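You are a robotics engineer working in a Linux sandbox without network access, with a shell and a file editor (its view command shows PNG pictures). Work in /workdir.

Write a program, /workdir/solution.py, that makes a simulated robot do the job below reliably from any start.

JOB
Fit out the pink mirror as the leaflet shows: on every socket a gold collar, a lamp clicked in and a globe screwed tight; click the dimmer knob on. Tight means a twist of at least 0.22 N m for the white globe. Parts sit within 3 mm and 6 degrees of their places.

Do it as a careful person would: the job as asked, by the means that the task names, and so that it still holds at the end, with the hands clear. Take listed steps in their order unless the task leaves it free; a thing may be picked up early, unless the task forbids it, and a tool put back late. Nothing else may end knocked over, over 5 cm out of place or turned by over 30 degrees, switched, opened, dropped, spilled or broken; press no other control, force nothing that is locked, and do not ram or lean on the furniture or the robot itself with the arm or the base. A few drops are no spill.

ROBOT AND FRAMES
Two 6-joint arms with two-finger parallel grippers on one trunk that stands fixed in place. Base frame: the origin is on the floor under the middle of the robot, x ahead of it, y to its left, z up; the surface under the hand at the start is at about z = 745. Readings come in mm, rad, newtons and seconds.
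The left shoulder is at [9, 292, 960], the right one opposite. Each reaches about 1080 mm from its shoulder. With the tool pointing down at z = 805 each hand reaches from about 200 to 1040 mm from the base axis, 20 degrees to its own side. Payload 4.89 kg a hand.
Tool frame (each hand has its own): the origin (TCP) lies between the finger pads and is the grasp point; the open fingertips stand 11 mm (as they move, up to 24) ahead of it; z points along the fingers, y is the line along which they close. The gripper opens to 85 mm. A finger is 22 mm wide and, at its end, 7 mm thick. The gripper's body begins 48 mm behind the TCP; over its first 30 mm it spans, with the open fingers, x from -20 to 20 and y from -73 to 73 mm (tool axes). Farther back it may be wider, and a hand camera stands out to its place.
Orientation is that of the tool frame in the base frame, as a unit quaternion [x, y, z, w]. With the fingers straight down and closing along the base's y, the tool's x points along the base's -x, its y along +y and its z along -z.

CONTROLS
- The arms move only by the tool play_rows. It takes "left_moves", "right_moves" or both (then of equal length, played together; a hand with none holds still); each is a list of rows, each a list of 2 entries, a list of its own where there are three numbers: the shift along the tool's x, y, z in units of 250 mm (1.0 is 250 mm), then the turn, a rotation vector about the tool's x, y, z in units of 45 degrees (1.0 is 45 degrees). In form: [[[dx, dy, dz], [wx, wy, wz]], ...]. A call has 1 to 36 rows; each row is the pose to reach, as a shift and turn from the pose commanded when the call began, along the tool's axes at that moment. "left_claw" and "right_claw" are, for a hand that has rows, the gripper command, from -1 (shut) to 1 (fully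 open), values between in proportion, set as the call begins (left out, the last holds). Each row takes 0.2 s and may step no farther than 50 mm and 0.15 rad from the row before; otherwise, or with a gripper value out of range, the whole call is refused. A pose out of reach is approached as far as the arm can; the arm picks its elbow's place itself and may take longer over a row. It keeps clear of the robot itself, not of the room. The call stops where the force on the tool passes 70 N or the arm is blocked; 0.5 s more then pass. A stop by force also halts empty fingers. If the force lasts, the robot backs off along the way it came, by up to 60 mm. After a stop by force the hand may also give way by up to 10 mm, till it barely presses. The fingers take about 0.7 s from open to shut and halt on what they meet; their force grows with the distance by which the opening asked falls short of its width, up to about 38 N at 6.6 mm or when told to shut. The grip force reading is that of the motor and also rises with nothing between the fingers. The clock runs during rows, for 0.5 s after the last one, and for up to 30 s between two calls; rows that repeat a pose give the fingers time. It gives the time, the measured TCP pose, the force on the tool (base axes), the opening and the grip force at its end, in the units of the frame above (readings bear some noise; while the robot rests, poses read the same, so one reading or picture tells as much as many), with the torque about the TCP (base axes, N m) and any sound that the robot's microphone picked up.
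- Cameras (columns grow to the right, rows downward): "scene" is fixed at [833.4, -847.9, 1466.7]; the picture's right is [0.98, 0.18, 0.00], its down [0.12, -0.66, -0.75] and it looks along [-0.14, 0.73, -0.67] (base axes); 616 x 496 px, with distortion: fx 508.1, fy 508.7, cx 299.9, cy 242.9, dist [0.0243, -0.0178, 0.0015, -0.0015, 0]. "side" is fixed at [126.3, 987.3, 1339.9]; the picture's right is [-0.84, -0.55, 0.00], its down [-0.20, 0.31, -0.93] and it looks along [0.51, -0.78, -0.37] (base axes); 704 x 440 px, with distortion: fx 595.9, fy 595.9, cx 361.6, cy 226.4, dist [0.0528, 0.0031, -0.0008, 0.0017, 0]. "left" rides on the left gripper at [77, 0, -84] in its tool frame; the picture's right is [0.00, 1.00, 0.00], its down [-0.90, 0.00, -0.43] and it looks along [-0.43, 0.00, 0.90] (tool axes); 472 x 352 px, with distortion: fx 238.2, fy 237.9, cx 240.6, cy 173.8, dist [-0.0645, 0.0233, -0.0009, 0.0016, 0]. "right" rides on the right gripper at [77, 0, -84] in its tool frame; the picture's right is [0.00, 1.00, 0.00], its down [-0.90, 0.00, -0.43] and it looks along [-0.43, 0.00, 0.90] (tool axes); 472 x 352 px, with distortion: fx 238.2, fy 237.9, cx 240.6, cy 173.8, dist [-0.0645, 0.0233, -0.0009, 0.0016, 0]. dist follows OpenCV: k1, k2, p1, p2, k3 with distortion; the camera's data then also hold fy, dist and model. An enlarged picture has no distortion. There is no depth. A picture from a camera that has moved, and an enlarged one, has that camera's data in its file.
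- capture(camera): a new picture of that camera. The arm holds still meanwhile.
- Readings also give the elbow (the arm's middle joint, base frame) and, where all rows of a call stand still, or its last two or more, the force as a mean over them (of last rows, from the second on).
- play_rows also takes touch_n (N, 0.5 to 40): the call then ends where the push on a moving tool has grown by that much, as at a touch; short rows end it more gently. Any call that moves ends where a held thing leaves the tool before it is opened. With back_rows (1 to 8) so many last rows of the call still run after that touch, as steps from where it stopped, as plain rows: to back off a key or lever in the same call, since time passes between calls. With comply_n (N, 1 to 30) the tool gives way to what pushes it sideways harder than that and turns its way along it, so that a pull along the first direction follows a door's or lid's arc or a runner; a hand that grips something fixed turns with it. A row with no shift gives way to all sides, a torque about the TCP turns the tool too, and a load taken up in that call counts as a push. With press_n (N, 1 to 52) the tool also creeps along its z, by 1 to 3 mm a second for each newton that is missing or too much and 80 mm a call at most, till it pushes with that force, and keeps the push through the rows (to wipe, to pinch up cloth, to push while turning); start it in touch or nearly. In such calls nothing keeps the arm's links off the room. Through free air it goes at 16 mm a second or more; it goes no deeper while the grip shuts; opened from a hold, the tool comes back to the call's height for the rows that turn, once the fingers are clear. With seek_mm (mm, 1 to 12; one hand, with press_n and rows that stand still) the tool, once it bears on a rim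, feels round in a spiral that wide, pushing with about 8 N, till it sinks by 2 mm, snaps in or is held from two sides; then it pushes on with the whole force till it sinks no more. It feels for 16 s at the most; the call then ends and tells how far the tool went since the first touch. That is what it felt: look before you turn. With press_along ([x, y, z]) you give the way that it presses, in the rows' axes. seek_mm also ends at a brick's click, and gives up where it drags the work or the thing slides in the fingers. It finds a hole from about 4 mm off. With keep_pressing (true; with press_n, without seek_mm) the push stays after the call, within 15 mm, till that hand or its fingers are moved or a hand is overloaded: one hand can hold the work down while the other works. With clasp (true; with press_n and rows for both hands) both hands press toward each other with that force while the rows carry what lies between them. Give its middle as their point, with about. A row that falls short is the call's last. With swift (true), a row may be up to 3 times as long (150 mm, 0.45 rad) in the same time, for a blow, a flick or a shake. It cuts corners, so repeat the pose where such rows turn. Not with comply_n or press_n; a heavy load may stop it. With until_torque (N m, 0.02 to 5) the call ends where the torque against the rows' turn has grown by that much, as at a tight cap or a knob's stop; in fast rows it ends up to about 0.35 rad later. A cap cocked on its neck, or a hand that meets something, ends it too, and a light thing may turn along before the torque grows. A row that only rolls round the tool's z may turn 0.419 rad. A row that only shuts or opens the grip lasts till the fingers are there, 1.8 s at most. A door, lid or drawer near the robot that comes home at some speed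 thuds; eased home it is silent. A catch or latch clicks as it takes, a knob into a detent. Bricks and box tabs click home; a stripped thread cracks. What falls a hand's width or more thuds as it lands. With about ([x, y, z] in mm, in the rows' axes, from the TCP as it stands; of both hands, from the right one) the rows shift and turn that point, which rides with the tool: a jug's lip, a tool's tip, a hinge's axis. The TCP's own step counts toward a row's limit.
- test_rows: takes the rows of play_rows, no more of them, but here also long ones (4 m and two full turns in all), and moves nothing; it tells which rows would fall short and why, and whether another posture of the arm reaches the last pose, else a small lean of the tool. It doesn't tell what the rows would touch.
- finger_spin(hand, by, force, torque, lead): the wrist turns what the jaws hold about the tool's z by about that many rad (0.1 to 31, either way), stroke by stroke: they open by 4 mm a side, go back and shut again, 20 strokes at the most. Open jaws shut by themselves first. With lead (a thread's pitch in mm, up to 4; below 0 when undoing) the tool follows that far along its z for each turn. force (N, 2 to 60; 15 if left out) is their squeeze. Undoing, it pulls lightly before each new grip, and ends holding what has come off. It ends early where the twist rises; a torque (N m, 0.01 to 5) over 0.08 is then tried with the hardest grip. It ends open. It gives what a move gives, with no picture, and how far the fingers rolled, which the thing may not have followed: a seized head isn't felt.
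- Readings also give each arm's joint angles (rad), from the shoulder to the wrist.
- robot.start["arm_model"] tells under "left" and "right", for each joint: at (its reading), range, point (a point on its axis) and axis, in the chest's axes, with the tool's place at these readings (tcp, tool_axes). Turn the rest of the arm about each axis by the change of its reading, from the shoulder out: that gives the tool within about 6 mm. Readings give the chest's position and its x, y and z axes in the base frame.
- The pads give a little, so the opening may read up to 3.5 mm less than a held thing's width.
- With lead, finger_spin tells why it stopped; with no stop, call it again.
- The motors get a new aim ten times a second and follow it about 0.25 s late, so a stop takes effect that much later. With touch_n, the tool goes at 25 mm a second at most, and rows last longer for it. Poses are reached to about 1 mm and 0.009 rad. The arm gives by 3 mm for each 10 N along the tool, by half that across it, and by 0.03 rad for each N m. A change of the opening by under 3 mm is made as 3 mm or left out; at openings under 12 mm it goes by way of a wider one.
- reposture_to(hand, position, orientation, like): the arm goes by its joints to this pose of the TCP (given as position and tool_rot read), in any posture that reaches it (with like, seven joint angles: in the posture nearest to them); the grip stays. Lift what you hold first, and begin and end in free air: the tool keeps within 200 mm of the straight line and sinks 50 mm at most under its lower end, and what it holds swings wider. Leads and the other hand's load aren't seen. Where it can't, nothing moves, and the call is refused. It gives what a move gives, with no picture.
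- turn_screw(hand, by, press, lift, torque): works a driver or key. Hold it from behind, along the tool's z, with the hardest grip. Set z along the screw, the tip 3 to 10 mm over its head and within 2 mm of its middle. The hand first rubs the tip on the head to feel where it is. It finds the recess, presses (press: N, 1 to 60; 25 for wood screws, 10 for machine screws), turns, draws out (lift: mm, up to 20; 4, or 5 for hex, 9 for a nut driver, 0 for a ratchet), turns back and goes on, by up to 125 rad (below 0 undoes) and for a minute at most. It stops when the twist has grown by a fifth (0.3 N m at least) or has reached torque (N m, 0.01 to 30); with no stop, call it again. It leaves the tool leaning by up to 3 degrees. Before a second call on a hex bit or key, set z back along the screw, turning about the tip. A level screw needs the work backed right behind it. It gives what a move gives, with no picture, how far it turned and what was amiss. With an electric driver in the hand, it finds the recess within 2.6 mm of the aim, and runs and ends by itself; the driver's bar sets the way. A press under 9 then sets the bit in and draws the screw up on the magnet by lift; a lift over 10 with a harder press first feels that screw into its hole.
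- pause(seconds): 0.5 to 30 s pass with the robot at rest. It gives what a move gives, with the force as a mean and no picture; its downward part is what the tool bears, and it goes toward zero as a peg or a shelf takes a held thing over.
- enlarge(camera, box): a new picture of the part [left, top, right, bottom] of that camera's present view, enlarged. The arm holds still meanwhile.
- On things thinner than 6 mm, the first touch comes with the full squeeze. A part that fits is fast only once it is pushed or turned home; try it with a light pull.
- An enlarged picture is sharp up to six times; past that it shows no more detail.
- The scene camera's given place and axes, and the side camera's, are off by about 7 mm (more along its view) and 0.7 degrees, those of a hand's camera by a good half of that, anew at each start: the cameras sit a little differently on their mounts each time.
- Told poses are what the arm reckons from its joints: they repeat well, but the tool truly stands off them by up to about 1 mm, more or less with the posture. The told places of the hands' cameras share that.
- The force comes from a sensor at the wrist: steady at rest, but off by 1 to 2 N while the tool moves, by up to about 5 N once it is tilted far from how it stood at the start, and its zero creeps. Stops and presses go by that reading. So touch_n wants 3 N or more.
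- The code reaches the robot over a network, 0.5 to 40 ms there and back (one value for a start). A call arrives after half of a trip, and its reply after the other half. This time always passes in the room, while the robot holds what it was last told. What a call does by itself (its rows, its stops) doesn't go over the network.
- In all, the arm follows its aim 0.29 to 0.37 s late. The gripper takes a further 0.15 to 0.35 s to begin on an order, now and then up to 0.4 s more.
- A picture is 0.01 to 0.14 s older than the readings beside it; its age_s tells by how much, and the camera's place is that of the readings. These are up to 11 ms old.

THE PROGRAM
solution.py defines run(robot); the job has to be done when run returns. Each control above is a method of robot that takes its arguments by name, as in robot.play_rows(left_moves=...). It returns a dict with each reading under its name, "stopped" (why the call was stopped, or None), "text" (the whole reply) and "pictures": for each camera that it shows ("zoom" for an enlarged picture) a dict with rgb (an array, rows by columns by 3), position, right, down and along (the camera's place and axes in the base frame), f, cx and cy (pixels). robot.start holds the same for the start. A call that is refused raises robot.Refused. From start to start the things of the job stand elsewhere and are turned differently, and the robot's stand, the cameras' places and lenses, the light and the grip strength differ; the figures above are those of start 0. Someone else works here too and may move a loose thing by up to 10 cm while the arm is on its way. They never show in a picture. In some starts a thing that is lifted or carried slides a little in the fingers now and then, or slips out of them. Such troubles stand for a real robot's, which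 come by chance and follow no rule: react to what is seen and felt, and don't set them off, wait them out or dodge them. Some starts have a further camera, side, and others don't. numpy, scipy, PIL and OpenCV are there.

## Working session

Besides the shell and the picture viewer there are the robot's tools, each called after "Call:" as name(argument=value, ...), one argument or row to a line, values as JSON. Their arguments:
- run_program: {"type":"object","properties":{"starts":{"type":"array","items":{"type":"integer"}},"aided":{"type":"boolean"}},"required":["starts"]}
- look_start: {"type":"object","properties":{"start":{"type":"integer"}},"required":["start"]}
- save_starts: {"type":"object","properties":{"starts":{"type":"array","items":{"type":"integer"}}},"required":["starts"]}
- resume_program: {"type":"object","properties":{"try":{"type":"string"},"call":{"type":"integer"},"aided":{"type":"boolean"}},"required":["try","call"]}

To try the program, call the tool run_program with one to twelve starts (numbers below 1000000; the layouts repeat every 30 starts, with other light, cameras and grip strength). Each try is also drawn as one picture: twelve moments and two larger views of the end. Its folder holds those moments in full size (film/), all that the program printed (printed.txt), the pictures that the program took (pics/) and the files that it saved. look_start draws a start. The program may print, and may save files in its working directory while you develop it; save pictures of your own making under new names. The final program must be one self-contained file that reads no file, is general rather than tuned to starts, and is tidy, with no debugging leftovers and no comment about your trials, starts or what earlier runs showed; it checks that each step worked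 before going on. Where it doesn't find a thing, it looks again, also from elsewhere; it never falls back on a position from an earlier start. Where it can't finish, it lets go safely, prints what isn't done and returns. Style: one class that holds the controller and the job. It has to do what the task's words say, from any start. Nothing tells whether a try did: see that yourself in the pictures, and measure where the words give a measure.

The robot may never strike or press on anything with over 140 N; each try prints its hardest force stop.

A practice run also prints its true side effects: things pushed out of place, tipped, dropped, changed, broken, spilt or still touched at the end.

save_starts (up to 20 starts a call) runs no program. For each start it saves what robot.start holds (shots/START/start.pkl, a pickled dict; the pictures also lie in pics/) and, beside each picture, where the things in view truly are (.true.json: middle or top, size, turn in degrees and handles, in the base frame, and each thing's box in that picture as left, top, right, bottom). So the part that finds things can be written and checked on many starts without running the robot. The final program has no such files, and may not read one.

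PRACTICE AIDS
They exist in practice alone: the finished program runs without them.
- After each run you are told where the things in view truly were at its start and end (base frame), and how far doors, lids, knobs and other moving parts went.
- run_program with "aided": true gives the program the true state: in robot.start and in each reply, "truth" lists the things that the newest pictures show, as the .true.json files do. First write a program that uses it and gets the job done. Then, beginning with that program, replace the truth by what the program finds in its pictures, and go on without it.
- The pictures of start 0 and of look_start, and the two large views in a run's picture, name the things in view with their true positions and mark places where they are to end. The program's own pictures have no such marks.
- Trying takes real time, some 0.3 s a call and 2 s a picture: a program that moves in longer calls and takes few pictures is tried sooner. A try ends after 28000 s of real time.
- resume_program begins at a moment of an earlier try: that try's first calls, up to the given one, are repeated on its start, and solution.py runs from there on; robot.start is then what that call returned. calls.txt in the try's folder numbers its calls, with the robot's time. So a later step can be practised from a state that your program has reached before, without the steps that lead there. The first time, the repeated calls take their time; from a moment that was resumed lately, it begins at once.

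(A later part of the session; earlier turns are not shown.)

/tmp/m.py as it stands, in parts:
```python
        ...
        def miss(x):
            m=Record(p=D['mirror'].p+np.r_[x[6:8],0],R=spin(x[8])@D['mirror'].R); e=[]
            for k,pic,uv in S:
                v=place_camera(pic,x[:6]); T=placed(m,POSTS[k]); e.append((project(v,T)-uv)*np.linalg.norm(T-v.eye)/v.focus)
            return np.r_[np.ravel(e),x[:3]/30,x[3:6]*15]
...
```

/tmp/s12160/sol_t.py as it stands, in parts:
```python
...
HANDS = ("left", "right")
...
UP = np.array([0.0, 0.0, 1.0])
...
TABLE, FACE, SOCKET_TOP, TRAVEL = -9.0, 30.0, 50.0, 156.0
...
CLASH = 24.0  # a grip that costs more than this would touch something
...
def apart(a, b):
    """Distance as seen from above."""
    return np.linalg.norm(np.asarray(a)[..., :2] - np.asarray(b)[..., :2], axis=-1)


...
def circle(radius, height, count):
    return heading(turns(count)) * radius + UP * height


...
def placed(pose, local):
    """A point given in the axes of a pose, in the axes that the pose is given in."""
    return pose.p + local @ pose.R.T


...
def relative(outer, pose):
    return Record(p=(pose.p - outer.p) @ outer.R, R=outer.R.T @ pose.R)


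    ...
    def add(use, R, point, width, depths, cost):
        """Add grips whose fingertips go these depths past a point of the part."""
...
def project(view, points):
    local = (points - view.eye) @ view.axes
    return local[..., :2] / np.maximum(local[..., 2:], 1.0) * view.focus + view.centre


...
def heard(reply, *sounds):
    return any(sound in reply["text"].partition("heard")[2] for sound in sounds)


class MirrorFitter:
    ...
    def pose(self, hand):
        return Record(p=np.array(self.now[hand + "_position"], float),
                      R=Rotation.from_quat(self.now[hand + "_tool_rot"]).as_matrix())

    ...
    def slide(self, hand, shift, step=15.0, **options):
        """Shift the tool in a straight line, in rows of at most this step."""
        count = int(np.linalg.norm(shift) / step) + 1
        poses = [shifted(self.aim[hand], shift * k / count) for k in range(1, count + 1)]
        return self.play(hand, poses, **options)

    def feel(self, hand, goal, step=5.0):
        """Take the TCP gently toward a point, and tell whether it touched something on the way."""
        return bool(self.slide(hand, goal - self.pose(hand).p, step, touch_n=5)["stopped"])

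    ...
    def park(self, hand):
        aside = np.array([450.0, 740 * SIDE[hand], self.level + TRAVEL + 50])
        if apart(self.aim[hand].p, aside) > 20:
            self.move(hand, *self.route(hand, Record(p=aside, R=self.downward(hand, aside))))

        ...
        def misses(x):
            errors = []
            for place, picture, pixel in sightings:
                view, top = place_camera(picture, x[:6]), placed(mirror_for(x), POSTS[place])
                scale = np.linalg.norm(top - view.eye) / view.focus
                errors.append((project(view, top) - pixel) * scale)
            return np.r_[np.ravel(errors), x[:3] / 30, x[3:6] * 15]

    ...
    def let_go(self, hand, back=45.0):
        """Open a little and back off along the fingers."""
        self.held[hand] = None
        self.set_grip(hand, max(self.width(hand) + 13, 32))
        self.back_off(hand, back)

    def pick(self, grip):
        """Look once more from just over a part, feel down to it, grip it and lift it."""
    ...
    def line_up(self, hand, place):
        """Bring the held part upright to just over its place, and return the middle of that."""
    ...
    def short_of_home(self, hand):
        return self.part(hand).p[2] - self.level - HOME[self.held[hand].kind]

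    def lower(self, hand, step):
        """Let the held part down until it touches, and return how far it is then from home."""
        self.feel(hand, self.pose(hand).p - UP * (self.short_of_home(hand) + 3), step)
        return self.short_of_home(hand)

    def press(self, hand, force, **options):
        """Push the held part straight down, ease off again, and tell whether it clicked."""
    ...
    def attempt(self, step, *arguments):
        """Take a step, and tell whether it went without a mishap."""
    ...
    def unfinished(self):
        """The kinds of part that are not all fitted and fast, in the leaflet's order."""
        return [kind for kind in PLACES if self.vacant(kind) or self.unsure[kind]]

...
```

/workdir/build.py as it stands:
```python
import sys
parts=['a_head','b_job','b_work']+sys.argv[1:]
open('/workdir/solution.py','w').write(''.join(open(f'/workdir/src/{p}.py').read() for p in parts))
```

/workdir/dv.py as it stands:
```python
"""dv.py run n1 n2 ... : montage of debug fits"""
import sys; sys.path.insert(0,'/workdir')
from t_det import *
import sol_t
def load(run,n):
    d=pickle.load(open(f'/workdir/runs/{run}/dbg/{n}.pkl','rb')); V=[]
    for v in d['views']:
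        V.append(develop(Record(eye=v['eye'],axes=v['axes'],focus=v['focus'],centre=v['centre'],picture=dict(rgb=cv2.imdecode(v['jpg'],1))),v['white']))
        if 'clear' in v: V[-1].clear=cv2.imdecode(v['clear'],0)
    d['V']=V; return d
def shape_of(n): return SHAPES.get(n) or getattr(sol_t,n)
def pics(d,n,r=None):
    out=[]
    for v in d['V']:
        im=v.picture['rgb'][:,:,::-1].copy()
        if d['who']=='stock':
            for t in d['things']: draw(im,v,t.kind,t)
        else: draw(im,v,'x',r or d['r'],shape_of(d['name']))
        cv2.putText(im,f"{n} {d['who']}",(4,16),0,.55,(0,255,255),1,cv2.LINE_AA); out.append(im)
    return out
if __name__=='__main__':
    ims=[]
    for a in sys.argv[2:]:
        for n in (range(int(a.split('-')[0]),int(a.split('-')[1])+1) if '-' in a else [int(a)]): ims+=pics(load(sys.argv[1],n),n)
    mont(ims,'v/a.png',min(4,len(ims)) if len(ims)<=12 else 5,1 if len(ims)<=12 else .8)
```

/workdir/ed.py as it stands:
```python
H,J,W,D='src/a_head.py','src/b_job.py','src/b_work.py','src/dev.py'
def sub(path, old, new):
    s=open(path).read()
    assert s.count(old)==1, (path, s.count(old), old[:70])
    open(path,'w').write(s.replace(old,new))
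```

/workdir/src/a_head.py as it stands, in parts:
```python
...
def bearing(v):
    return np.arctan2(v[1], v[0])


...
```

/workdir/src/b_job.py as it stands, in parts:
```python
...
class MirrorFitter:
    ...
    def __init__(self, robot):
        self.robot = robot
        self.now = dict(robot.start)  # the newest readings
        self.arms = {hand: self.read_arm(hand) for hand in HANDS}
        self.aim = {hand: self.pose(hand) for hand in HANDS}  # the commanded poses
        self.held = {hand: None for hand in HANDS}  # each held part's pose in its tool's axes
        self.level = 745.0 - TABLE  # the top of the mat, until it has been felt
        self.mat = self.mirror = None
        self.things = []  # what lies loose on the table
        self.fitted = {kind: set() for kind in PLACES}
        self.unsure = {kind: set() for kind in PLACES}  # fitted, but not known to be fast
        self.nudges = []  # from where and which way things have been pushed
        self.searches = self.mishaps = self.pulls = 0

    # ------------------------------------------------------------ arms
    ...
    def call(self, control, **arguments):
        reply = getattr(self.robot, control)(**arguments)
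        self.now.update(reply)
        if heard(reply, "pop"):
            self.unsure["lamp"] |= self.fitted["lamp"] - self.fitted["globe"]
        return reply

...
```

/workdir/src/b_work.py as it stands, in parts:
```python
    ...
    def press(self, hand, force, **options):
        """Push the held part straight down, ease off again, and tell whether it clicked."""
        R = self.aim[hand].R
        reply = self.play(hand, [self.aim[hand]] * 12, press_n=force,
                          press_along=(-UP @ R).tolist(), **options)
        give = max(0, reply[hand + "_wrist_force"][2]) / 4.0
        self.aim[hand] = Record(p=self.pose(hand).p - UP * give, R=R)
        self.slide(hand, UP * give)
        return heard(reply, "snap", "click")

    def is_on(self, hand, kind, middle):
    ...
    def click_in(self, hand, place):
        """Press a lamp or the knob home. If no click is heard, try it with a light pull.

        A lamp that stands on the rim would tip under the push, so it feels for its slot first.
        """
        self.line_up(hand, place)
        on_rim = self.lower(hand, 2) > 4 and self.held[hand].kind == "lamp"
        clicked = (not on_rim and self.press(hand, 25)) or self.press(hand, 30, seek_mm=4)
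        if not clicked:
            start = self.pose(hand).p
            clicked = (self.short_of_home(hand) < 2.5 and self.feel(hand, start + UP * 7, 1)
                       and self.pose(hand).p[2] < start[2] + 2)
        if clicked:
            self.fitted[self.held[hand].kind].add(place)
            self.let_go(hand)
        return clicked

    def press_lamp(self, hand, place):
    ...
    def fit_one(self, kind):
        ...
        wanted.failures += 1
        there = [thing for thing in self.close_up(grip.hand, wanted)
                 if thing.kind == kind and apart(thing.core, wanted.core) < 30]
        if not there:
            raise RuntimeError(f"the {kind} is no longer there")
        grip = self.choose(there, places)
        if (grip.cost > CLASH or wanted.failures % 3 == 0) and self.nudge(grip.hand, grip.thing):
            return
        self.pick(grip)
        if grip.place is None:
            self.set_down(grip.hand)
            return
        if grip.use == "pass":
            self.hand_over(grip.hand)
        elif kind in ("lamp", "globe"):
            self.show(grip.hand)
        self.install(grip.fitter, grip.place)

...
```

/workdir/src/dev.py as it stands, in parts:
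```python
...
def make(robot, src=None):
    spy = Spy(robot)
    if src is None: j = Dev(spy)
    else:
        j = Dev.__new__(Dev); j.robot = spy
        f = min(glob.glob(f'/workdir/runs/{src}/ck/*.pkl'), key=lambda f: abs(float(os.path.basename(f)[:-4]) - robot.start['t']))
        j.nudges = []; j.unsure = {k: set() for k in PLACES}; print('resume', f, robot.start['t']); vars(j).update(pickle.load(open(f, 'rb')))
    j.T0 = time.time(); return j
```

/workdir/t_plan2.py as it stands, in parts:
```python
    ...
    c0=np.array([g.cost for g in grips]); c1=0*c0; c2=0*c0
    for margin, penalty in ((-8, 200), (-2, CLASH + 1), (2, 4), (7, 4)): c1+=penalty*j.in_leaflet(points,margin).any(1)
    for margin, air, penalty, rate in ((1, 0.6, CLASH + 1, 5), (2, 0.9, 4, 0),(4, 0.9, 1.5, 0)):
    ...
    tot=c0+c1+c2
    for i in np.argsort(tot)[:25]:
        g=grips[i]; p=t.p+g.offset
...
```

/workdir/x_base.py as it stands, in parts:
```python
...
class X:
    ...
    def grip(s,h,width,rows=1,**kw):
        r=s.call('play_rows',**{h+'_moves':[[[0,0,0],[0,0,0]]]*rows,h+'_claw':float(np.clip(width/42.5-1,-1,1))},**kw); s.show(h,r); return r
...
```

```bash
cd /workdir && cp -r src src_bak_041 && python3 - <<'EOF'
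from ed import *
sub(J, '''        self.searches = self.mishaps = self.pulls = 0
''', '''        self.misses = []  # the grips that have come to nothing
        self.searches = self.mishaps = self.pulls = self.clicks = 0
''')
sub(J, '''        self.now.update(reply)
''', '''        self.now.update(reply)
        self.clicks += heard(reply, "snap", "click")
''')
sub(W, '''        """Push the held part straight down, ease off again, and tell whether it clicked."""''',
       '''        """Push straight down with this force, and ease off again."""''')
sub(W, '''        self.slide(hand, UP * give)
        return heard(reply, "snap", "click")
''', '''        self.slide(hand, UP * give)
''')
sub(W, '''        """Press a lamp or the knob home. If no click is heard, try it with a light pull.

        A lamp that stands on the rim would tip under the push, so it feels for its slot first.
        """
        self.line_up(hand, place)
        on_rim = self.lower(hand, 2) > 4 and self.held[hand].kind == "lamp"
        clicked = (not on_rim and self.press(hand, 25)) or self.press(hand, 30, seek_mm=4)
        if not clicked:
            start = self.pose(hand).p
            clicked = (self.short_of_home(hand) < 2.5 and self.feel(hand, start + UP * 7, 1)
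                       and self.pose(hand).p[2] < start[2] + 2)
        if clicked:
            self.fitted[self.held[hand].kind].add(place)
            self.let_go(hand)
        return clicked
''', '''        """Press a lamp or the knob home, and tell whether it was heard to click.

        A lamp that stands on the rim would tip under the push, so it feels for its slot first.
        That search may end in the slot without the full push, and with a load to one side.
        """
        self.line_up(hand, place)
        kind, before = self.held[hand].kind, self.clicks
        if self.lower(hand, 2) < 4 or kind == "knob":
            self.press(hand, 25)
        if self.clicks == before:
            self.press(hand, 30, seek_mm=4)
        if self.clicks == before and self.short_of_home(hand) < 3:
            self.slide(hand, np.multiply(self.now[hand + "_wrist_force"], [0.15, 0.15, 0]))
            self.press(hand, 25)
        if self.clicks == before:
            return False
        self.fitted[kind].add(place)
        self.let_go(hand)
        return True
''')
sub(W, '''        for margin, penalty in ((-8, 200), (-2, CLASH + 1), (2, 4), (7, 4)):''',
       '''        for miss in self.misses:
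            if apart(miss.thing.core, thing.core) < 8:
                costs += [12 * (np.linalg.norm(grip.offset - miss.offset) < 10
                                and abs(grip.R[:, 1] @ miss.R[:, 1]) > 0.95) for grip in grips]
        for margin, penalty in ((-8, 200), (-2, 2.5 * CLASH), (2, 4), (7, 4)):''')
sub(W, '''        self.pick(grip)
        if grip.place is None:''', '''        try:
            self.pick(grip)
        except RuntimeError:
            self.misses.append(grip)
            raise
        if grip.place is None:''')
sub(D, "j.nudges = []; j.unsure", "j.nudges = []; j.misses = []; j.clicks = 0; j.unsure")
EOF
cat > src/d_x.py <<'EOF'
def run(robot):
    t = robot.start['t']
    if abs(t - 285.2) < 1:
        j = make(robot, '041_start166'); j.attempt(j.install, 'right', 1)
    elif abs(t - 557.3) < 1:
        j = make(robot, '041_start169'); j.attempt(j.install, 'left', 0)
    else:
        j = make(robot, '041_start166')
        while j.unfinished()[0] == 'lamp' and j.mishaps < 6:
            if not j.attempt(j.fit_one, 'lamp'): j.attempt(j.free_hands)
    for h in HANDS: j.park(h)
EOF
python3 build.py dev d_x && python3 t_plan2.py 041_start166 87 | head -5; grep -n "^3[56][0-9] 55[67]" runs/041_start169/calls.txt; grep -n " 619.2 " runs/041_start166/calls.txt
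```

```text
mat [723.   11.  753.6] [164. 380.] 0.0
lamp [907.5 247.8 751.6] [ 0.   1.  -0.1] q0.58 local [ 19.7 218.8  -1.1]
   left shift 44.6 open 21 lean 0 tip [907.6 249.8 748.1] h 20
   left pass 60.9 open 21 lean 12 tip [906.7 229.1 749.2] h -1
shift 10.1 0.0 34.6 w 15 21 z [ 0.  0. -1.] x [0. 1. 0.] h 20 [True, False]
364:364 557.3 s play_rows
365:365 557.3 s enlarge
366:366 557.3 s enlarge
388:388 619.2 s play_rows
```

```bash
cd /workdir && head -8 dv.py; sed -i 's/for i in np.argsort(tot)\[:25\]:/for i in [i for i in np.argsort(tot) if grips[i].use=="pass"][:12]:/; s/(-2, CLASH + 1), (2, 4), (7, 4))/(-2, 2.5*CLASH), (2, 4), (7, 4))/' t_plan2.py && python3 t_plan2.py 041_start166 87; grep -h -i "leaflet\|mat" shots/16/*.true.json | head -3 | cut -c1-600
```

```text
"""dv.py run n1 n2 ... : montage of debug fits"""
import sys; sys.path.insert(0,'/workdir')
from t_det import *
import sol_t
def load(run,n):
    d=pickle.load(open(f'/workdir/runs/{run}/dbg/{n}.pkl','rb')); V=[]
    for v in d['views']:
        V.append(develop(Record(eye=v['eye'],axes=v['axes'],focus=v['focus'],centre=v['centre'],picture=dict(rgb=cv2.imdecode(v['jpg'],1))),v['white']))
mat [723.   11.  753.6] [164. 380.] 0.0
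lamp [907.5 247.8 751.6] [ 0.   1.  -0.1] q0.58 local [ 19.7 218.8  -1.1]
   left shift 44.6 open 21 lean 0 tip [907.6 249.8 748.1] h 20
   left pass 60.9 open 21 lean 12 tip [906.7 229.1 749.2] h -1
pass 11.8 8.0 41.0 w 15 21 z [-0.  -0.2 -1. ] x [-0.  -1.   0.2] h -1 [True, False]
pass 5.8 8.0 47.4 w 15 21 z [-0.  -0.2 -1. ] x [-0.  -1.   0.2] h -1 [True, False]
pass 9.8 8.0 66.9 w 15 28 z [-0.  -0.2 -1. ] x [-0.  -1.   0.2] h -1 [True, False]
pass 3.8 8.0 73.2 w 15 28 z [-0.  -0.2 -1. ] x [-0.  -1.   0.2] h -1 [True, False]
pass 10.3 8.0 66.9 w 15 28 z [ 0.  -0.2 -1. ] x [ 0.1 -1.   0.2] h -1 [True, False]
pass 4.3 8.0 73.2 w 15 28 z [ 0.  -0.2 -1. ] x [ 0.1 -1.   0.2] h -1 [True, False]
pass 12.3 8.0 66.9 w 15 21 z [ 0.  -0.2 -1. ] x [ 0.1 -1.   0.2] h -1 [True, False]
pass 6.3 8.0 73.2 w 15 21 z [ 0.  -0.2 -1. ] x [ 0.1 -1.   0.2] h -1 [True, False]
pass 3.8 68.0 54.7 w 15 21 z [-0.  -0.2 -1. ] x [-0.  -1.   0.2] h -1 [True, False]
pass 8.7 68.0 55.8 w 15 28 z [ 0.  0. -1.] x [ 0.1 -1.   0. ] h 0 [True, False]
pass 2.7 68.0 62.3 w 15 28 z [ 0.  0. -1.] x [ 0.1 -1.   0. ] h 0 [True, False]
pass 10.7 68.0 55.8 w 15 21 z [ 0.  0. -1.] x [ 0.1 -1.   0. ] h 0 [True, False]
left []
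right []grep: shots/16/*.true.json: No such file or directory
```

```bash
cd /workdir && ls shots/16 shots/16/pics; cat tr.py; python3 - <<'EOF'
import json,glob
for f in sorted(glob.glob('shots/16/pics/*.true.json'))[:2]:
    d=json.load(open(f)); print(f)
    for t in (d if isinstance(d,list) else d.get('things',d)): print('  ',str(t)[:220])
EOF
```

```text
shots/16:
pics
start.pkl

shots/16/pics:
000_left.json
000_left.png
000_left.true.json
000_right.json
000_right.png
000_right.true.json
000_scene.json
000_scene.png
000_scene.true.json
000_side.json
000_side.png
000_side.true.json
import json,glob,pickle
def truth(i):
    seen={}
    for f in sorted(glob.glob(f'shots/{i}/pics/*.true.json')):
        for t in json.load(open(f))['things']:
            seen[(t['name'],tuple(t['centre']))]=t
    return list(seen.values())
if __name__=='__main__':
    import collections
    names=collections.Counter()
    for i in range(30):
        T=truth(i)
        s=pickle.load(open(f'shots/{i}/start.pkl','rb'))
        c=collections.Counter(t['name'] for t in T)
        names.update(c)
        m=[t for t in T if 'mirror' in t['name']][0]
        print(i,len(T),list(c.values()),m['centre'],m['yaw'],m['size'],m['foot_top_z'],list(s['pictures']),s['left_position'],s['right_position'],s['chest position'])
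    print(names)
    for i in (1,2,4):
        for t in truth(i): print(i,t['name'],t['centre'],t['size'],t['yaw'],t['tilt'],t['foot_top_z'])
shots/16/pics/000_left.true.json
   {'name': 'pink vanity mirror', 'centre': [705.0, 10.0, 779.0], 'size': [290.0, 225.0, 50.0], 'yaw': -90.0, 'tilt': 0, 'foot_top_z': [754.0, 804.0], 'box': [64, 143, 233, 249]}
   {'name': 'gold collar', 'centre': [845.0, 344.0, 758.0], 'size': [41.0, 41.0, 9.0], 'yaw': 175.0, 'tilt': 0, 'foot_top_z': [754.0, 763.0], 'box': [308, 243, 328, 260]}
   {'name': 'gold collar', 'centre': [830.0, 283.0, 758.0], 'size': [41.0, 41.0, 9.0], 'yaw': -90.0, 'tilt': 0, 'foot_top_z': [754.0, 763.0], 'box': [282, 238, 302, 255]}
   {'name': 'gold collar', 'centre': [830.0, 211.0, 758.0], 'size': [41.0, 41.0, 9.0], 'yaw': -90.0, 'tilt': 0, 'foot_top_z': [754.0, 763.0], 'box': [249, 238, 268, 255]}
   {'name': 'gold collar', 'centre': [756.0, 355.0, 758.0], 'size': [41.0, 41.0, 9.0], 'yaw': -90.0, 'tilt': 0, 'foot_top_z': [754.0, 763.0], 'box': [319, 210, 339, 229]}
   {'name': 'gold collar', 'centre': [731.0, 285.0, 758.0], 'size': [41.0, 41.0, 9.0], 'yaw': -123.0, 'tilt': 0, 'foot_top_z': [754.0, 763.0], 'box': [287, 199, 309, 218]}
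   {'name': 'gold collar', 'centre': [742.0, 197.0, 758.0], 'size': [41.0, 41.0, 9.0], 'yaw': 131.0, 'tilt': 0, 'foot_top_z': [754.0, 763.0], 'box': [243, 204, 264, 223]}
   {'name': 'yellow lamp capsule', 'centre': [838.0, 401.0, 752.0], 'size': [15.0, 15.0, 35.0], 'yaw': 101.0, 'tilt': 93, 'foot_top_z': [743.0, 762.0]}
   {'name': 'white globe', 'centre': [810.0, -190.0, 781.0], 'size': [45.0, 43.0, 53.0], 'yaw': -90.0, 'tilt': 0, 'foot_top_z': [754.0, 807.0], 'box': [57, 230, 86, 257]}
   {'name': 'yellow lamp capsule', 'centre': [907.0, 238.0, 753.0], 'size': [15.0, 15.0, 35.0], 'yaw': -155.0, 'tilt': 93, 'foot_top_z': [744.0, 761.0], 'box': [261, 266, 277, 273]}
   {'name': 'white globe', 'centre': [718.0, -352.0, 775.0], 'size': [45.0, 43.0, 53.0], 'yaw': -140.0, 'tilt': 82, 'foot_top_z': [750.0, 799.0]}
   {'name': 'yellow lamp capsule', 'centre': [675.0, 211.0, 774.0], 'size': [15.0, 15.0, 35.0], 'yaw': -90.0, 'tilt': 0, 'foot_top_z': [757.0, 792.0], 'box': [258, 182, 267, 196]}
   {'name': 'white globe', 'centre': [900.0, -247.0, 770.0], 'size': [45.0, 43.0, 53.0], 'yaw': -104.0, 'tilt': 64, 'foot_top_z': [736.0, 805.0], 'box': [50, 259, 74, 280]}
   {'name': 'yellow lamp capsule', 'centre': [533.0, 224.0, 753.0], 'size': [15.0, 15.0, 35.0], 'yaw': 105.0, 'tilt': 93, 'foot_top_z': [743.0, 762.0], 'box': [267, 96, 278, 119]}
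   {'name': 'white globe', 'centre': [725.0, -190.0, 781.0], 'size': [45.0, 43.0, 53.0], 'yaw': -90.0, 'tilt': 0, 'foot_top_z': [754.0, 807.0], 'box': [41, 197, 74, 224]}
   {'name': 'yellow lamp capsule', 'centre': [531.0, 265.0, 752.0], 'size': [15.0, 15.0, 35.0], 'yaw': 163.0, 'tilt': 93, 'foot_top_z': [743.0, 762.0], 'box': [287, 98, 307, 113]}
shots/16/pics/000_right.true.json
   {'name': 'pink vanity mirror', 'centre': [705.0, 10.0, 779.0], 'size': [290.0, 225.0, 50.0], 'yaw': -90.0, 'tilt': 0, 'foot_top_z': [754.0, 804.0], 'box': [373, 103, 487, 241]}
   {'name': 'gold collar', 'centre': [845.0, 344.0, 758.0], 'size': [41.0, 41.0, 9.0], 'yaw': 175.0, 'tilt': 0, 'foot_top_z': [754.0, 763.0]}
   {'name': 'gold collar', 'centre': [830.0, 283.0, 758.0], 'size': [41.0, 41.0, 9.0], 'yaw': -90.0, 'tilt': 0, 'foot_top_z': [754.0, 763.0]}
   {'name': 'gold collar', 'centre': [830.0, 211.0, 758.0], 'size': [41.0, 41.0, 9.0], 'yaw': -90.0, 'tilt': 0, 'foot_top_z': [754.0, 763.0]}
   {'name': 'gold collar', 'centre': [756.0, 355.0, 758.0], 'size': [41.0, 41.0, 9.0], 'yaw': -90.0, 'tilt': 0, 'foot_top_z': [754.0, 763.0]}
   {'name': 'gold collar', 'centre': [731.0, 285.0, 758.0], 'size': [41.0, 41.0, 9.0], 'yaw': -123.0, 'tilt': 0, 'foot_top_z': [754.0, 763.0]}
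   {'name': 'gold collar', 'centre': [742.0, 197.0, 758.0], 'size': [41.0, 41.0, 9.0], 'yaw': 131.0, 'tilt': 0, 'foot_top_z': [754.0, 763.0]}
   {'name': 'yellow lamp capsule', 'centre': [838.0, 401.0, 752.0], 'size': [15.0, 15.0, 35.0], 'yaw': 101.0, 'tilt': 93, 'foot_top_z': [743.0, 762.0]}
   {'name': 'white globe', 'centre': [810.0, -190.0, 781.0], 'size': [45.0, 43.0, 53.0], 'yaw': -90.0, 'tilt': 0, 'foot_top_z': [754.0, 807.0], 'box': [346, 221, 362, 234]}
   {'name': 'yellow lamp capsule', 'centre': [907.0, 238.0, 753.0], 'size': [15.0, 15.0, 35.0], 'yaw': -155.0, 'tilt': 93, 'foot_top_z': [744.0, 761.0]}
   {'name': 'white globe', 'centre': [718.0, -352.0, 775.0], 'size': [45.0, 43.0, 53.0], 'yaw': -140.0, 'tilt': 82, 'foot_top_z': [750.0, 799.0], 'box': [235, 173, 271, 206]}
   {'name': 'yellow lamp capsule', 'centre': [675.0, 211.0, 774.0], 'size': [15.0, 15.0, 35.0], 'yaw': -90.0, 'tilt': 0, 'foot_top_z': [757.0, 792.0]}
   {'name': 'white globe', 'centre': [900.0, -247.0, 770.0], 'size': [45.0, 43.0, 53.0], 'yaw': -104.0, 'tilt': 64, 'foot_top_z': [736.0, 805.0], 'box': [293, 258, 321, 283]}
   {'name': 'yellow lamp capsule', 'centre': [533.0, 224.0, 753.0], 'size': [15.0, 15.0, 35.0], 'yaw': 105.0, 'tilt': 93, 'foot_top_z': [743.0, 762.0]}
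   {'name': 'white globe', 'centre': [725.0, -190.0, 781.0], 'size': [45.0, 43.0, 53.0], 'yaw': -90.0, 'tilt': 0, 'foot_top_z': [754.0, 807.0], 'box': [342, 178, 377, 211]}
   {'name': 'yellow lamp capsule', 'centre': [531.0, 265.0, 752.0], 'size': [15.0, 15.0, 35.0], 'yaw': 163.0, 'tilt': 93, 'foot_top_z': [743.0, 762.0]}
```

```bash
cd /workdir && cat > t_leaf.py <<'EOF'
from dv import *
run,n=sys.argv[1:3]; d=load(run,n); mat=d['mat']; ims=[]
for v in d['V']:
    im=np.ascontiguousarray(v.picture['rgb']).copy()
    for half,col in ((203,(255,0,0)),(208,(0,255,0))):
      for s in (1,-1):
        pts=np.array([[mat.half[0]+8+0.5*h,s*half,TABLE+h] for h in np.linspace(0,120,25)])
        for p in project(v,placed(mat,pts)): cv2.circle(im,tuple(np.rint(p).astype(int)),1,col,-1)
    for p in project(v,placed(mat,np.array([[mat.half[0],y,0] for y in np.arange(-380,380,8.)]))): cv2.circle(im,tuple(np.rint(p).astype(int)),1,(255,255,0),-1)
    ims.append(cv2.resize(im,None,fx=1.4,fy=1.4))
cv2.imwrite('v/a.png',np.hstack(ims)[...,::-1])
EOF
python3 t_leaf.py 041_start166 87
```

```text
(no output)
```

View /workdir/v/a.png

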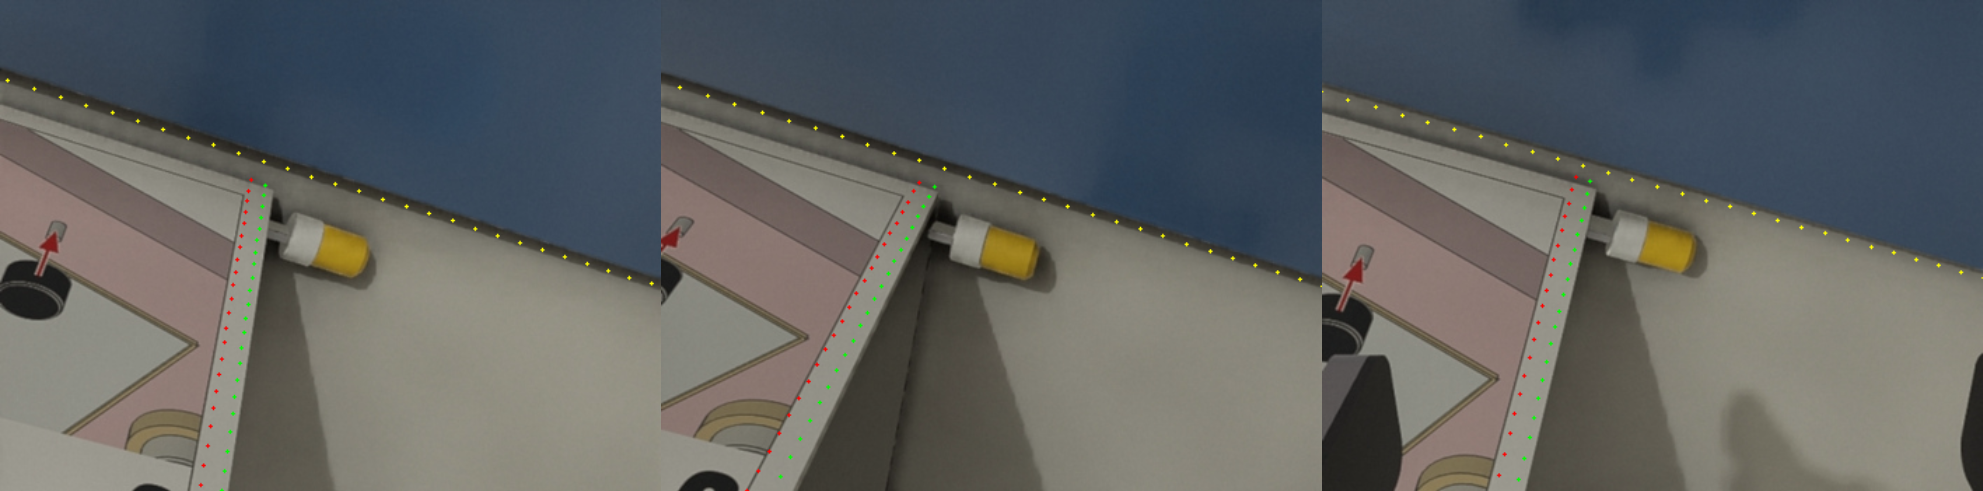

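```bash
cd /workdir && cat > t_leaf2.py <<'EOF'
from dv import *
import glob
rows=[]
for run in sys.argv[1:]:
    ims=[]
    for n in range(1,16):
        try: d=pickle.load(open(f'runs/{run}/dbg/{n}.pkl','rb'))
        except Exception: continue
        if d['who']!='stock' or len(d['views'])!=1: continue
        loc=relative(d['mat'],Record(p=d['centre'],R=np.eye(3))).p
        if abs(loc[0]-d['mat'].half[0])>5 or abs(abs(loc[1])-160)>5: continue
        d=load(run,n); mat=d['mat']; v=d['V'][0]; s=np.sign(loc[1]); K=4
        im=cv2.resize(np.ascontiguousarray(v.picture['rgb']),None,fx=K,fy=K,interpolation=cv2.INTER_CUBIC)
        for half,col in ((208,(0,255,0)),(213,(255,0,0))):
            pts=np.array([[mat.half[0]+8+0.5*h,s*half,TABLE+h] for h in np.linspace(0,120,25)])
            for p in project(v,placed(mat,pts)): cv2.circle(im,tuple(np.rint((p+.5)*K-.5).astype(int)),1,col,-1)
        c=np.rint(project(v,placed(mat,np.array([mat.half[0]+25,s*205,TABLE+30.])))*K).astype(int)
        im=cv2.copyMakeBorder(im,200,200,200,200,cv2.BORDER_CONSTANT)[c[1]+40:c[1]+360,c[0]+40:c[0]+360]
        cv2.putText(im,run[-3:]+' %d %s'%(s,mat.half.round()),(3,15),0,.5,(255,255,0)); ims.append(im)
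    rows+=ims
while len(rows)%6: rows.append(0*rows[0])
cv2.imwrite('v/a.png',np.vstack([np.hstack(rows[i:i+6]) for i in range(0,len(rows),6)])[...,::-1])
EOF
python3 t_leaf2.py 041_start161 041_start162 041_start163 041_start165 041_start166 041_start167 041_start168 041_start169 041_start170
```

```text
(no output)
```

View /workdir/v/a.png

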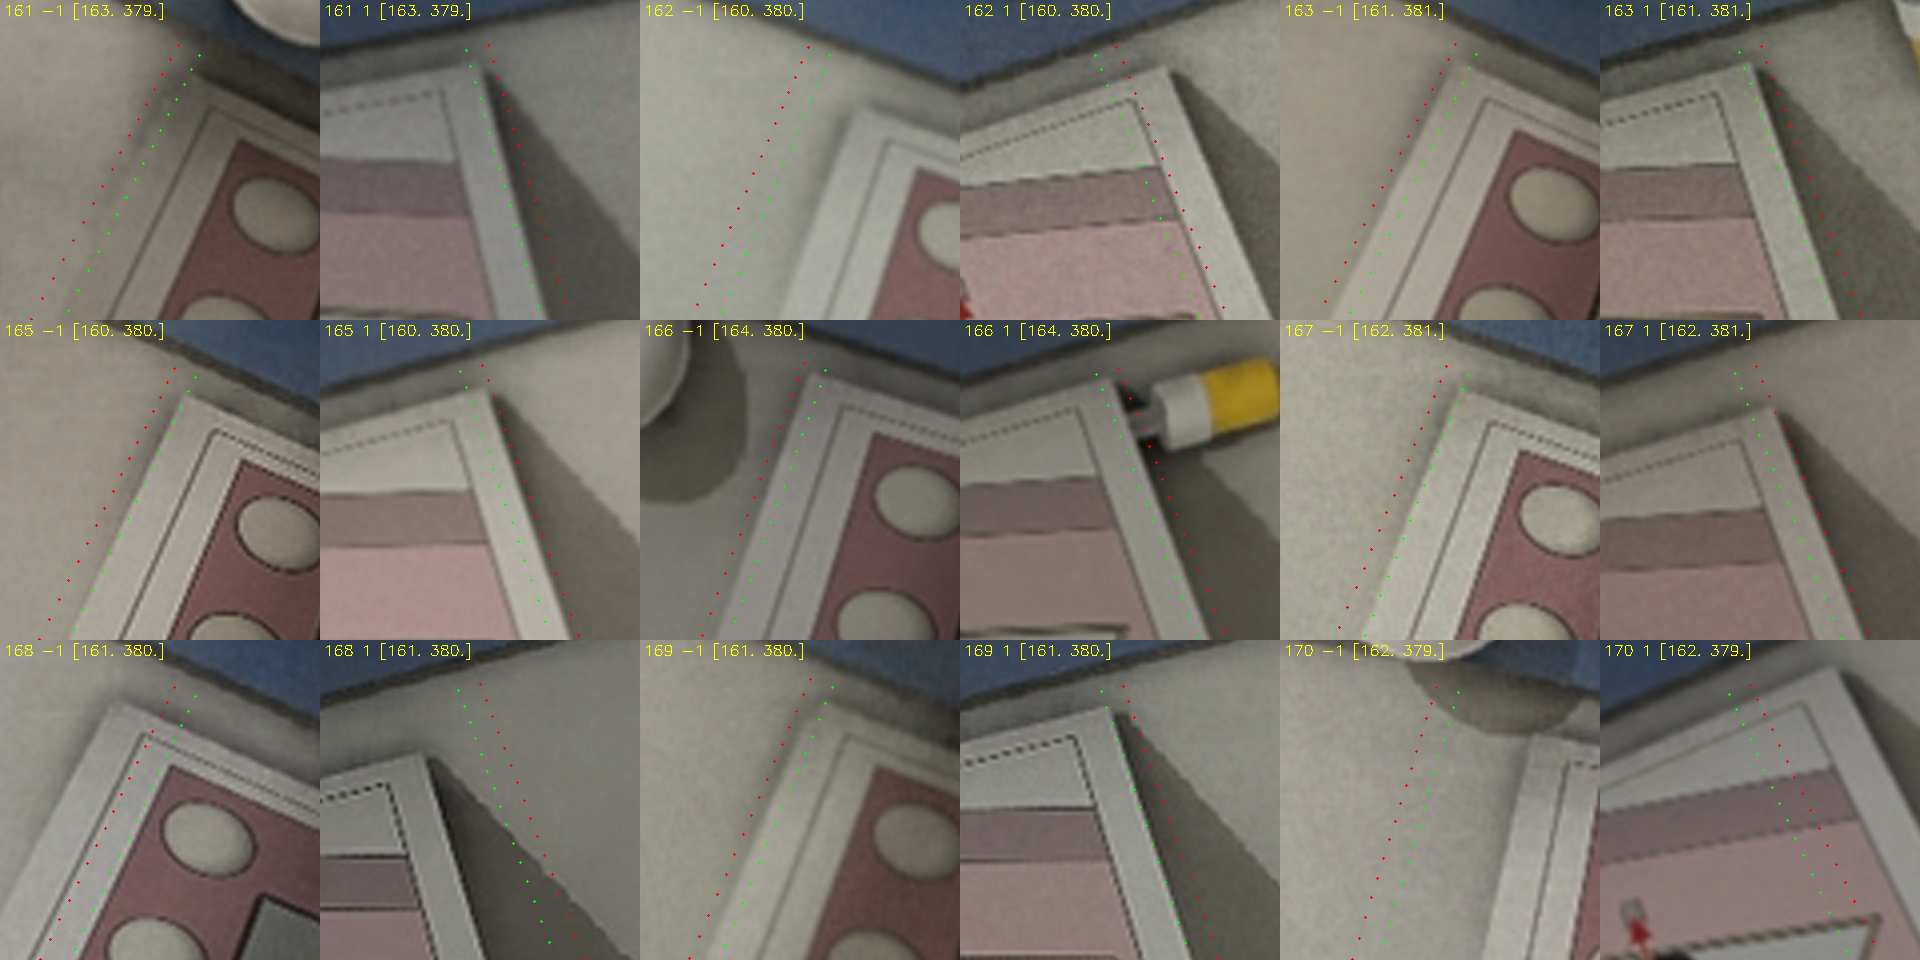

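```bash
cd /workdir && python3 - <<'EOF'
from dv import *
import glob
for run in sorted(glob.glob('runs/04[01]_*')):
    f=sorted(glob.glob(run+'/ck/*.pkl'),key=lambda f: float(os.path.basename(f)[:-4]))[0]
    d=pickle.load(open(f,'rb')); m=d['mat']
    print(run[-3:], int(run[-3:])%30, m.p.round(0), 'yaw %.1f'%np.degrees(bearing(m.R[:,0])), m.half.round(0), 'mirror', relative(m,d['mirror']).p.round(0))
EOF
sed -n 420,520p src/a_head.py
```

```text
150 0 [772. -40. 753.] yaw 0.0 [161. 381.] mirror [-18.   0.   0.]
151 1 [624.   9. 754.] yaw 0.0 [161. 380.] mirror [-19.   1.   0.]
152 2 [774. -89. 754.] yaw 0.2 [160. 380.] mirror [-12.  28.   0.]
153 3 [672. -39. 754.] yaw 0.0 [161. 380.] mirror [-18.  -1.   0.]
154 4 [675.  60. 753.] yaw 0.0 [162. 379.] mirror [-20.   1.   0.]
155 5 [672. 108. 754.] yaw 0.0 [161. 379.] mirror [-18.   1.   0.]
156 6 [724. -90. 754.] yaw 0.0 [161. 379.] mirror [-19.   1.   0.]
157 7 [674. -93. 754.] yaw 0.0 [161. 382.] mirror [35.  1.  0.]
158 8 [724. -40. 754.] yaw 0.0 [161. 381.] mirror [-19.  -1.   0.]
159 9 [724.   9. 753.] yaw 0.0 [161. 380.] mirror [-11. -38.   0.]
160 10 [725. -90. 754.] yaw 0.0 [162. 381.] mirror [-20.   0.   0.]
164 14 [623. -91. 753.] yaw 0.0 [160. 382.] mirror [-19.   1.   0.]
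161 11 [672. 110. 754.] yaw 0.0 [163. 379.] mirror [-16.   1.   0.]
162 12 [623.  11. 754.] yaw 0.0 [160. 380.] mirror [-19.  -0.   0.]
163 13 [624.  60. 753.] yaw 0.0 [161. 381.] mirror [-19.  -1.   0.]
165 15 [623.  59. 754.] yaw 0.0 [160. 380.] mirror [-14. -15.   0.]
166 16 [723.  11. 754.] yaw 0.0 [164. 380.] mirror [-20.  -1.   0.]
167 17 [674.  10. 753.] yaw 0.2 [162. 381.] mirror [-20.  -1.   0.]
168 18 [624.  59. 754.] yaw 0.0 [161. 380.] mirror [-19.   0.   0.]
169 19 [724.  61. 753.] yaw 0.0 [161. 380.] mirror [-18.  -0.   0.]
170 20 [675. -90. 754.] yaw 0.0 [162. 379.] mirror [-20.  -0.   0.]
171 21 [626.  59. 754.] yaw 0.0 [161. 380.] mirror [-20.   1.   0.]
172 22 [725. -42. 754.] yaw 0.2 [161. 382.] mirror [-20.   2.   0.]
173 23 [723.  60. 753.] yaw 0.0 [160. 379.] mirror [-18.   1.   0.]
    grid = pixels.reshape(len(pixels), -1, 2).astype(np.float32)
    return cv2.remap(image, grid, None, kind).reshape(pixels.shape[:-1] + image.shape[2:])


def shows(view, points):
    """Whether the points lie in the picture and are not masked out."""
    return sample(view.clear, project(view, points), cv2.INTER_NEAREST) > 0


def mask_out(view, corners):
    """Rule out the part of a view that the body with these corners covers."""
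    if ((corners - view.eye) @ view.axes[:, 2] > 20).all():
        cv2.fillConvexPoly(view.clear, cv2.convexHull(project(view, corners).astype(np.int32)), 0)


def mosaic(views, points, tint):
    """The share of the views in which each point has this tint."""
    shown = [shows(view, points) for view in views]
    tinted = [sample(view.tints[tint], project(view, points)) for view in views]
    return (np.multiply(tinted, shown).sum(0) / np.maximum(sum(shown), 1)).astype(np.float32)


def edge_evidence(view, pixels, along, kind=cv2.INTER_LINEAR):
    """0 to 1: how clearly an edge runs through the pixels in the direction along."""
    field = sample(view.edges, pixels, kind)
    x, y = np.moveaxis(unit(along), -1, 0)
    energy = 2 * (field[..., 0] * (y * y - x * x) - field[..., 1] * 2 * x * y)
    energy = np.maximum(energy - np.hypot(field[..., 0], field[..., 1]), 0)
    return energy / (energy + 1)


def roundness(view, centres, radius):
    """How much of the outline of a ball at each centre the picture shows."""
    sight = unit(centres - view.eye)[:, :, None]
    u = unit(np.cross(sight, [1, 0, 0]))
    spokes = np.cos(turns(20))[:, None] * u + np.sin(turns(20))[:, None] * np.cross(sight, u)
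    rim = centres[:, :, None] + spokes * radius
    along = project(view, rim + np.cross(sight, spokes)) - project(view, rim)
    return np.max([edge_evidence(view, project(view, rim + spokes * slack), along)
                   for slack in (-1.2, 0, 1.2)], 0).mean(-1)


def spot(kind, view, ground, step):
    """Points of a lattice over the ground at which a thing of this kind seems to lie."""
    shape = SHAPES[kind]
    points = ground + UP * shape.poses[0][2]
    tint = mosaic([view], points, shape.tint)
    radius = apart(square(12 * step, 25), UP)
    inner, outer, needed = {"collar": (12, 20, 0.55), "lamp": (0, 5.5, 0.45), "globe": (0, 16, 0.8),
                            "knob": (0, 10, 0.8), "holder": (0, 9, 0.55)}[kind]
    patch = (radius >= inner) & (radius <= outer)
    response = cv2.filter2D(tint, -1, patch / patch.sum(), borderType=cv2.BORDER_CONSTANT)
    likely = response > needed
    if kind == "globe":
        response = roundness(view, points, shape.ball[1])
        likely &= response > 0.3
    response = ndimage.gaussian_filter(response, 0.6 if kind == "globe" else 1.5)
    peaks = likely & (response == ndimage.maximum_filter(response, int(1.6 * outer / step) | 1))
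    return points[peaks][np.argsort(-response[peaks])]


def scatter(pose, shifts, rotations=((0, 0, 0),), pivot=0.0):
    """Guesses round a pose: every shift with every turn about the point at this height."""
    pivots = np.repeat(placed(pose, UP * pivot) + np.reshape(shifts, (-1, 3)), len(rotations), 0)
    axes = np.tile(rot(rotations) @ pose.R, (np.size(shifts) // 3, 1, 1))
    return pivots - axes[:, :, 2] * pivot, axes


def guesses(shape, poses, locate):
    """Guesses for these ways to rest; locate gives the core's place from its height."""
    places, axes = [], []
    for tilt, count, height in poses:
        for yaw in turns(count) / (2 if shape.block else 1):
            axes.append(spin(yaw) @ rot([0, np.radians(tilt), 0]))
            places.append(locate(height) - axes[-1][:, 2] * shape.core)
    return np.array(places), np.array(axes)


def edges_near(shape, view, p, R, steps):
    """For each pose and outline point: the edges that lie these steps across the outline, how
    the point moves across it as the pose shifts and turns, and whether the view shows it."""
    local, tangent, visible = outline(shape, np.einsum("bij,bi->bj", R, view.eye - p))
    arm, tangent = local @ R.transpose(0, 2, 1), tangent @ R.transpose(0, 2, 1)
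    points = arm + p[:, None]
    normal = unit(np.cross(tangent, points - view.eye))
    pixels = project(view, points)[:, :, None]
    along = project(view, points + tangent)[:, :, None] - pixels
    across = project(view, points + normal)[:, :, None] - pixels
    evidence = edge_evidence(view, pixels + across * steps[:, None], along, cv2.INTER_CUBIC)
    middle = evidence[..., 1:-1]
    crest = (middle >= evidence[..., :-2]) & (middle > evidence[..., 2:])
    seen = visible & shows(view, points)
    jacobian = np.concatenate([normal, np.cross(arm, normal)], -1)
    return middle * crest * seen[..., None], jacobian, seen


FLAT = (0.02, 0.02, 1e4, 1e7, 1e7, 2)  # a hold that keeps a thing level and at its height


def fit(shape, views, p, R, reaches, hold=(0.02, 0.02, 0.02, 2, 2, 2)):
    """Pull guessed poses onto the pictures' edges and return the best, with its quality (0 to 1).
```

```bash
cd /workdir && sed -n 520,570p src/a_head.py; ls runs/041_start170/pics | head -12; cat t_det.py | head -30; cat t_mir2.py | head -30
```

```text
    """Pull guessed poses onto the pictures' edges and return the best, with its quality (0 to 1).

    reaches are the search widths of the rounds, each of which keeps the best third of the
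    guesses; hold is how stiffly each guess keeps its place along and about x, y and z.
    """
    moved = np.zeros((len(p), 6))
    for reach in reaches:
        pixel = min(np.linalg.norm(p[0] - view.eye) / view.focus for view in views)
        reach = max(reach, 2 * pixel)
        steps = np.linspace(-reach, reach, 2 * int(np.clip(reach / pixel, 7, 20)) + 1)
        per_view = [edges_near(shape, view, p, R, steps) for view in views]
        peaks, jacobian, seen = (np.concatenate(each, 1) for each in zip(*per_view))
        change = np.zeros((len(p), 6, 1))
        for width in (0.6, 0.45, 0.35, 0.3):
            pull = peaks * np.exp(-0.5 * ((steps[1:-1] - jacobian @ change) / (width * reach)) ** 2)
            target = (pull @ steps[1:-1] / (pull.sum(-1) + 1e-6))[..., None]
            weighted = (jacobian * pull.max(-1, keepdims=True)).transpose(0, 2, 1)
            change = np.linalg.solve(weighted @ jacobian + np.diag(hold),
                                     weighted @ target - (moved * hold)[..., None])
        moved = moved + change[..., 0]
        p, R = p + change[:, :3, 0], rot(change[:, 3:, 0]) @ R
        quality = pull.max(-1).sum(1) / np.maximum(seen.sum(1), 20)
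        if shape.tint:
            spots = p[:, None] + shape.spots @ R.transpose(0, 2, 1)
            quality *= np.minimum(1, 0.2 + mosaic(views, spots, shape.tint).mean(1))
        best = np.argsort(-(quality - 0.25) * seen.sum(1))[:len(p) // 3 + 1]
        p, R, moved, quality = p[best], R[best], moved[best], quality[best]
    return Record(p=p[0], R=R[0], quality=quality[0])


def closure(shape, views, pose):
    """How well the weaker sides of a fitted outline show, from 0 to 1."""
    sums, counts = np.zeros(8), np.zeros(8)
    for view in views:
        eye = (view.eye - pose.p) @ pose.R
        local, tangent, visible = (each[0] for each in outline(shape, eye[None]))
        points = placed(pose, local)
        pixels, keep = project(view, points), visible & shows(view, points)
        along = project(view, points + tangent @ pose.R.T) - pixels
        across = unit(along[:, ::-1] * [1, -1])
        evidence = np.max([edge_evidence(view, pixels + across * slack, along)
                           for slack in (-1, 0, 1)], 0)
        spokes = pixels - project(view, core_of(pose, shape))
        sectors = np.floor(bearing(spokes.T) * 4 / np.pi).astype(int) % 8
        sums += np.bincount(sectors[keep], evidence[keep], 8)
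        counts += np.bincount(sectors[keep], minlength=8)
    return np.sort(sums / np.maximum(counts, 1))[1:5].mean()
000_left.json
000_left.png
000_right.json
000_right.png
000_scene.json
000_scene.png
000_side.json
000_side.png
003_zoom.json
003_zoom.png
004_zoom.json
004_zoom.png
import sys,pickle,time,os; sys.path.insert(0,'/workdir')
os.system('python3 /workdir/build.py dev && cp /workdir/solution.py /tmp/sol_t.py') if 0 else None
src=''.join(open(f'/workdir/src/{p}.py').read() for p in ('a_head','b_job','b_work'))
os.makedirs(f'/tmp/s{os.getpid()}',exist_ok=True); open(f'/tmp/s{os.getpid()}/sol_t.py','w').write(src); sys.path.insert(0,f'/tmp/s{os.getpid()}')
from sol_t import *
from mont import mont
from tr import truth
np.set_printoptions(precision=1,suppress=True,linewidth=200)
COL=dict(collar=(0,0,255),lamp=(255,0,255),globe=(0,0,255),knob=(0,255,0),holder=(255,255,0))
def draw(im,v,kind,t,shape=None):
    L,_,s=outline(shape or SHAPES[kind],(t.R.T@(v.eye-t.p))[None])[:3]
    for u in project(v,L[s>0]@t.R.T+t.p): cv2.circle(im,tuple((u*16).astype(int)),10,COL.get(kind,(0,0,255)),-1,cv2.LINE_AA,4)
    u=project(v,t.p).astype(int); cv2.putText(im,'%d'%(t.quality*100),tuple(u+[8,-8]),0,.55,(0,255,255),1,cv2.LINE_AA)
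def job(D):
    j=MirrorFitter(Record(start=D['start']))
    for k in('arms','level','mat','mirror'): setattr(j,k,D[k])
    return j
def views(j,r): return [develop(place_camera(p,j.arms[r['hand']].mount),j.arms[r['hand']].white) for p in r['pics']]
if __name__=='__main__':
    D=pickle.load(open(f'runs/{sys.argv[1]}/data.pkl','rb')); j=job(D); ims=[]
    a,b=map(int,sys.argv[2:4])
    for r in D['rec'][a:b]:
        V=views(j,r); j.things=[]; t0=time.time(); j.take_stock(V,r['centre'],r['half']); im=V[0].picture['rgb'][:,:,::-1].copy(); print('%.1f'%(time.time()-t0),end=' ')
        for t in j.things: draw(im,V[0],t.kind,t)
        ims.append(im)
    mont(ims,'v/a.png',4,1)
import re
exec(open('t_mir.py').read().split("if __name__")[0])
from multiprocessing import Pool
def one(run):
    try:
        L = open(f'runs/{run}/log.txt').read()
        m = re.findall(r'cal (\w+) \[(.*?)\] \[(.*?)\] (\S+) \[(.*?)\] (\S+)', L)
        if len(m) < 2 or 'resume' in open(f'runs/{run}/printed.txt').read(): return
        vs = views_of(run); j = job(); j.find_mat(vs); j.find_mirror(vs)
        true = np.array(m[1][4].split(), float)
        return run, j.mirror.p[:2] - true[:2], np.degrees(bearing(j.mirror.R[:, 0])) - float(m[1][5]), m[0][1], m[0][2], m[1][1], m[1][2]
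    except Exception as e: return
runs = sorted(r.split('/')[-1] for r in glob.glob('runs/0[2-4]*'))
seen = set()
with Pool(8) as P:
    for r in P.map(one, runs):
        if r and r[0].split('_')[1] not in seen: seen.add(r[0].split('_')[1]); print(r[0], r[1].round(0), '%.1f' % r[2], '|'.join(r[3:]))
```

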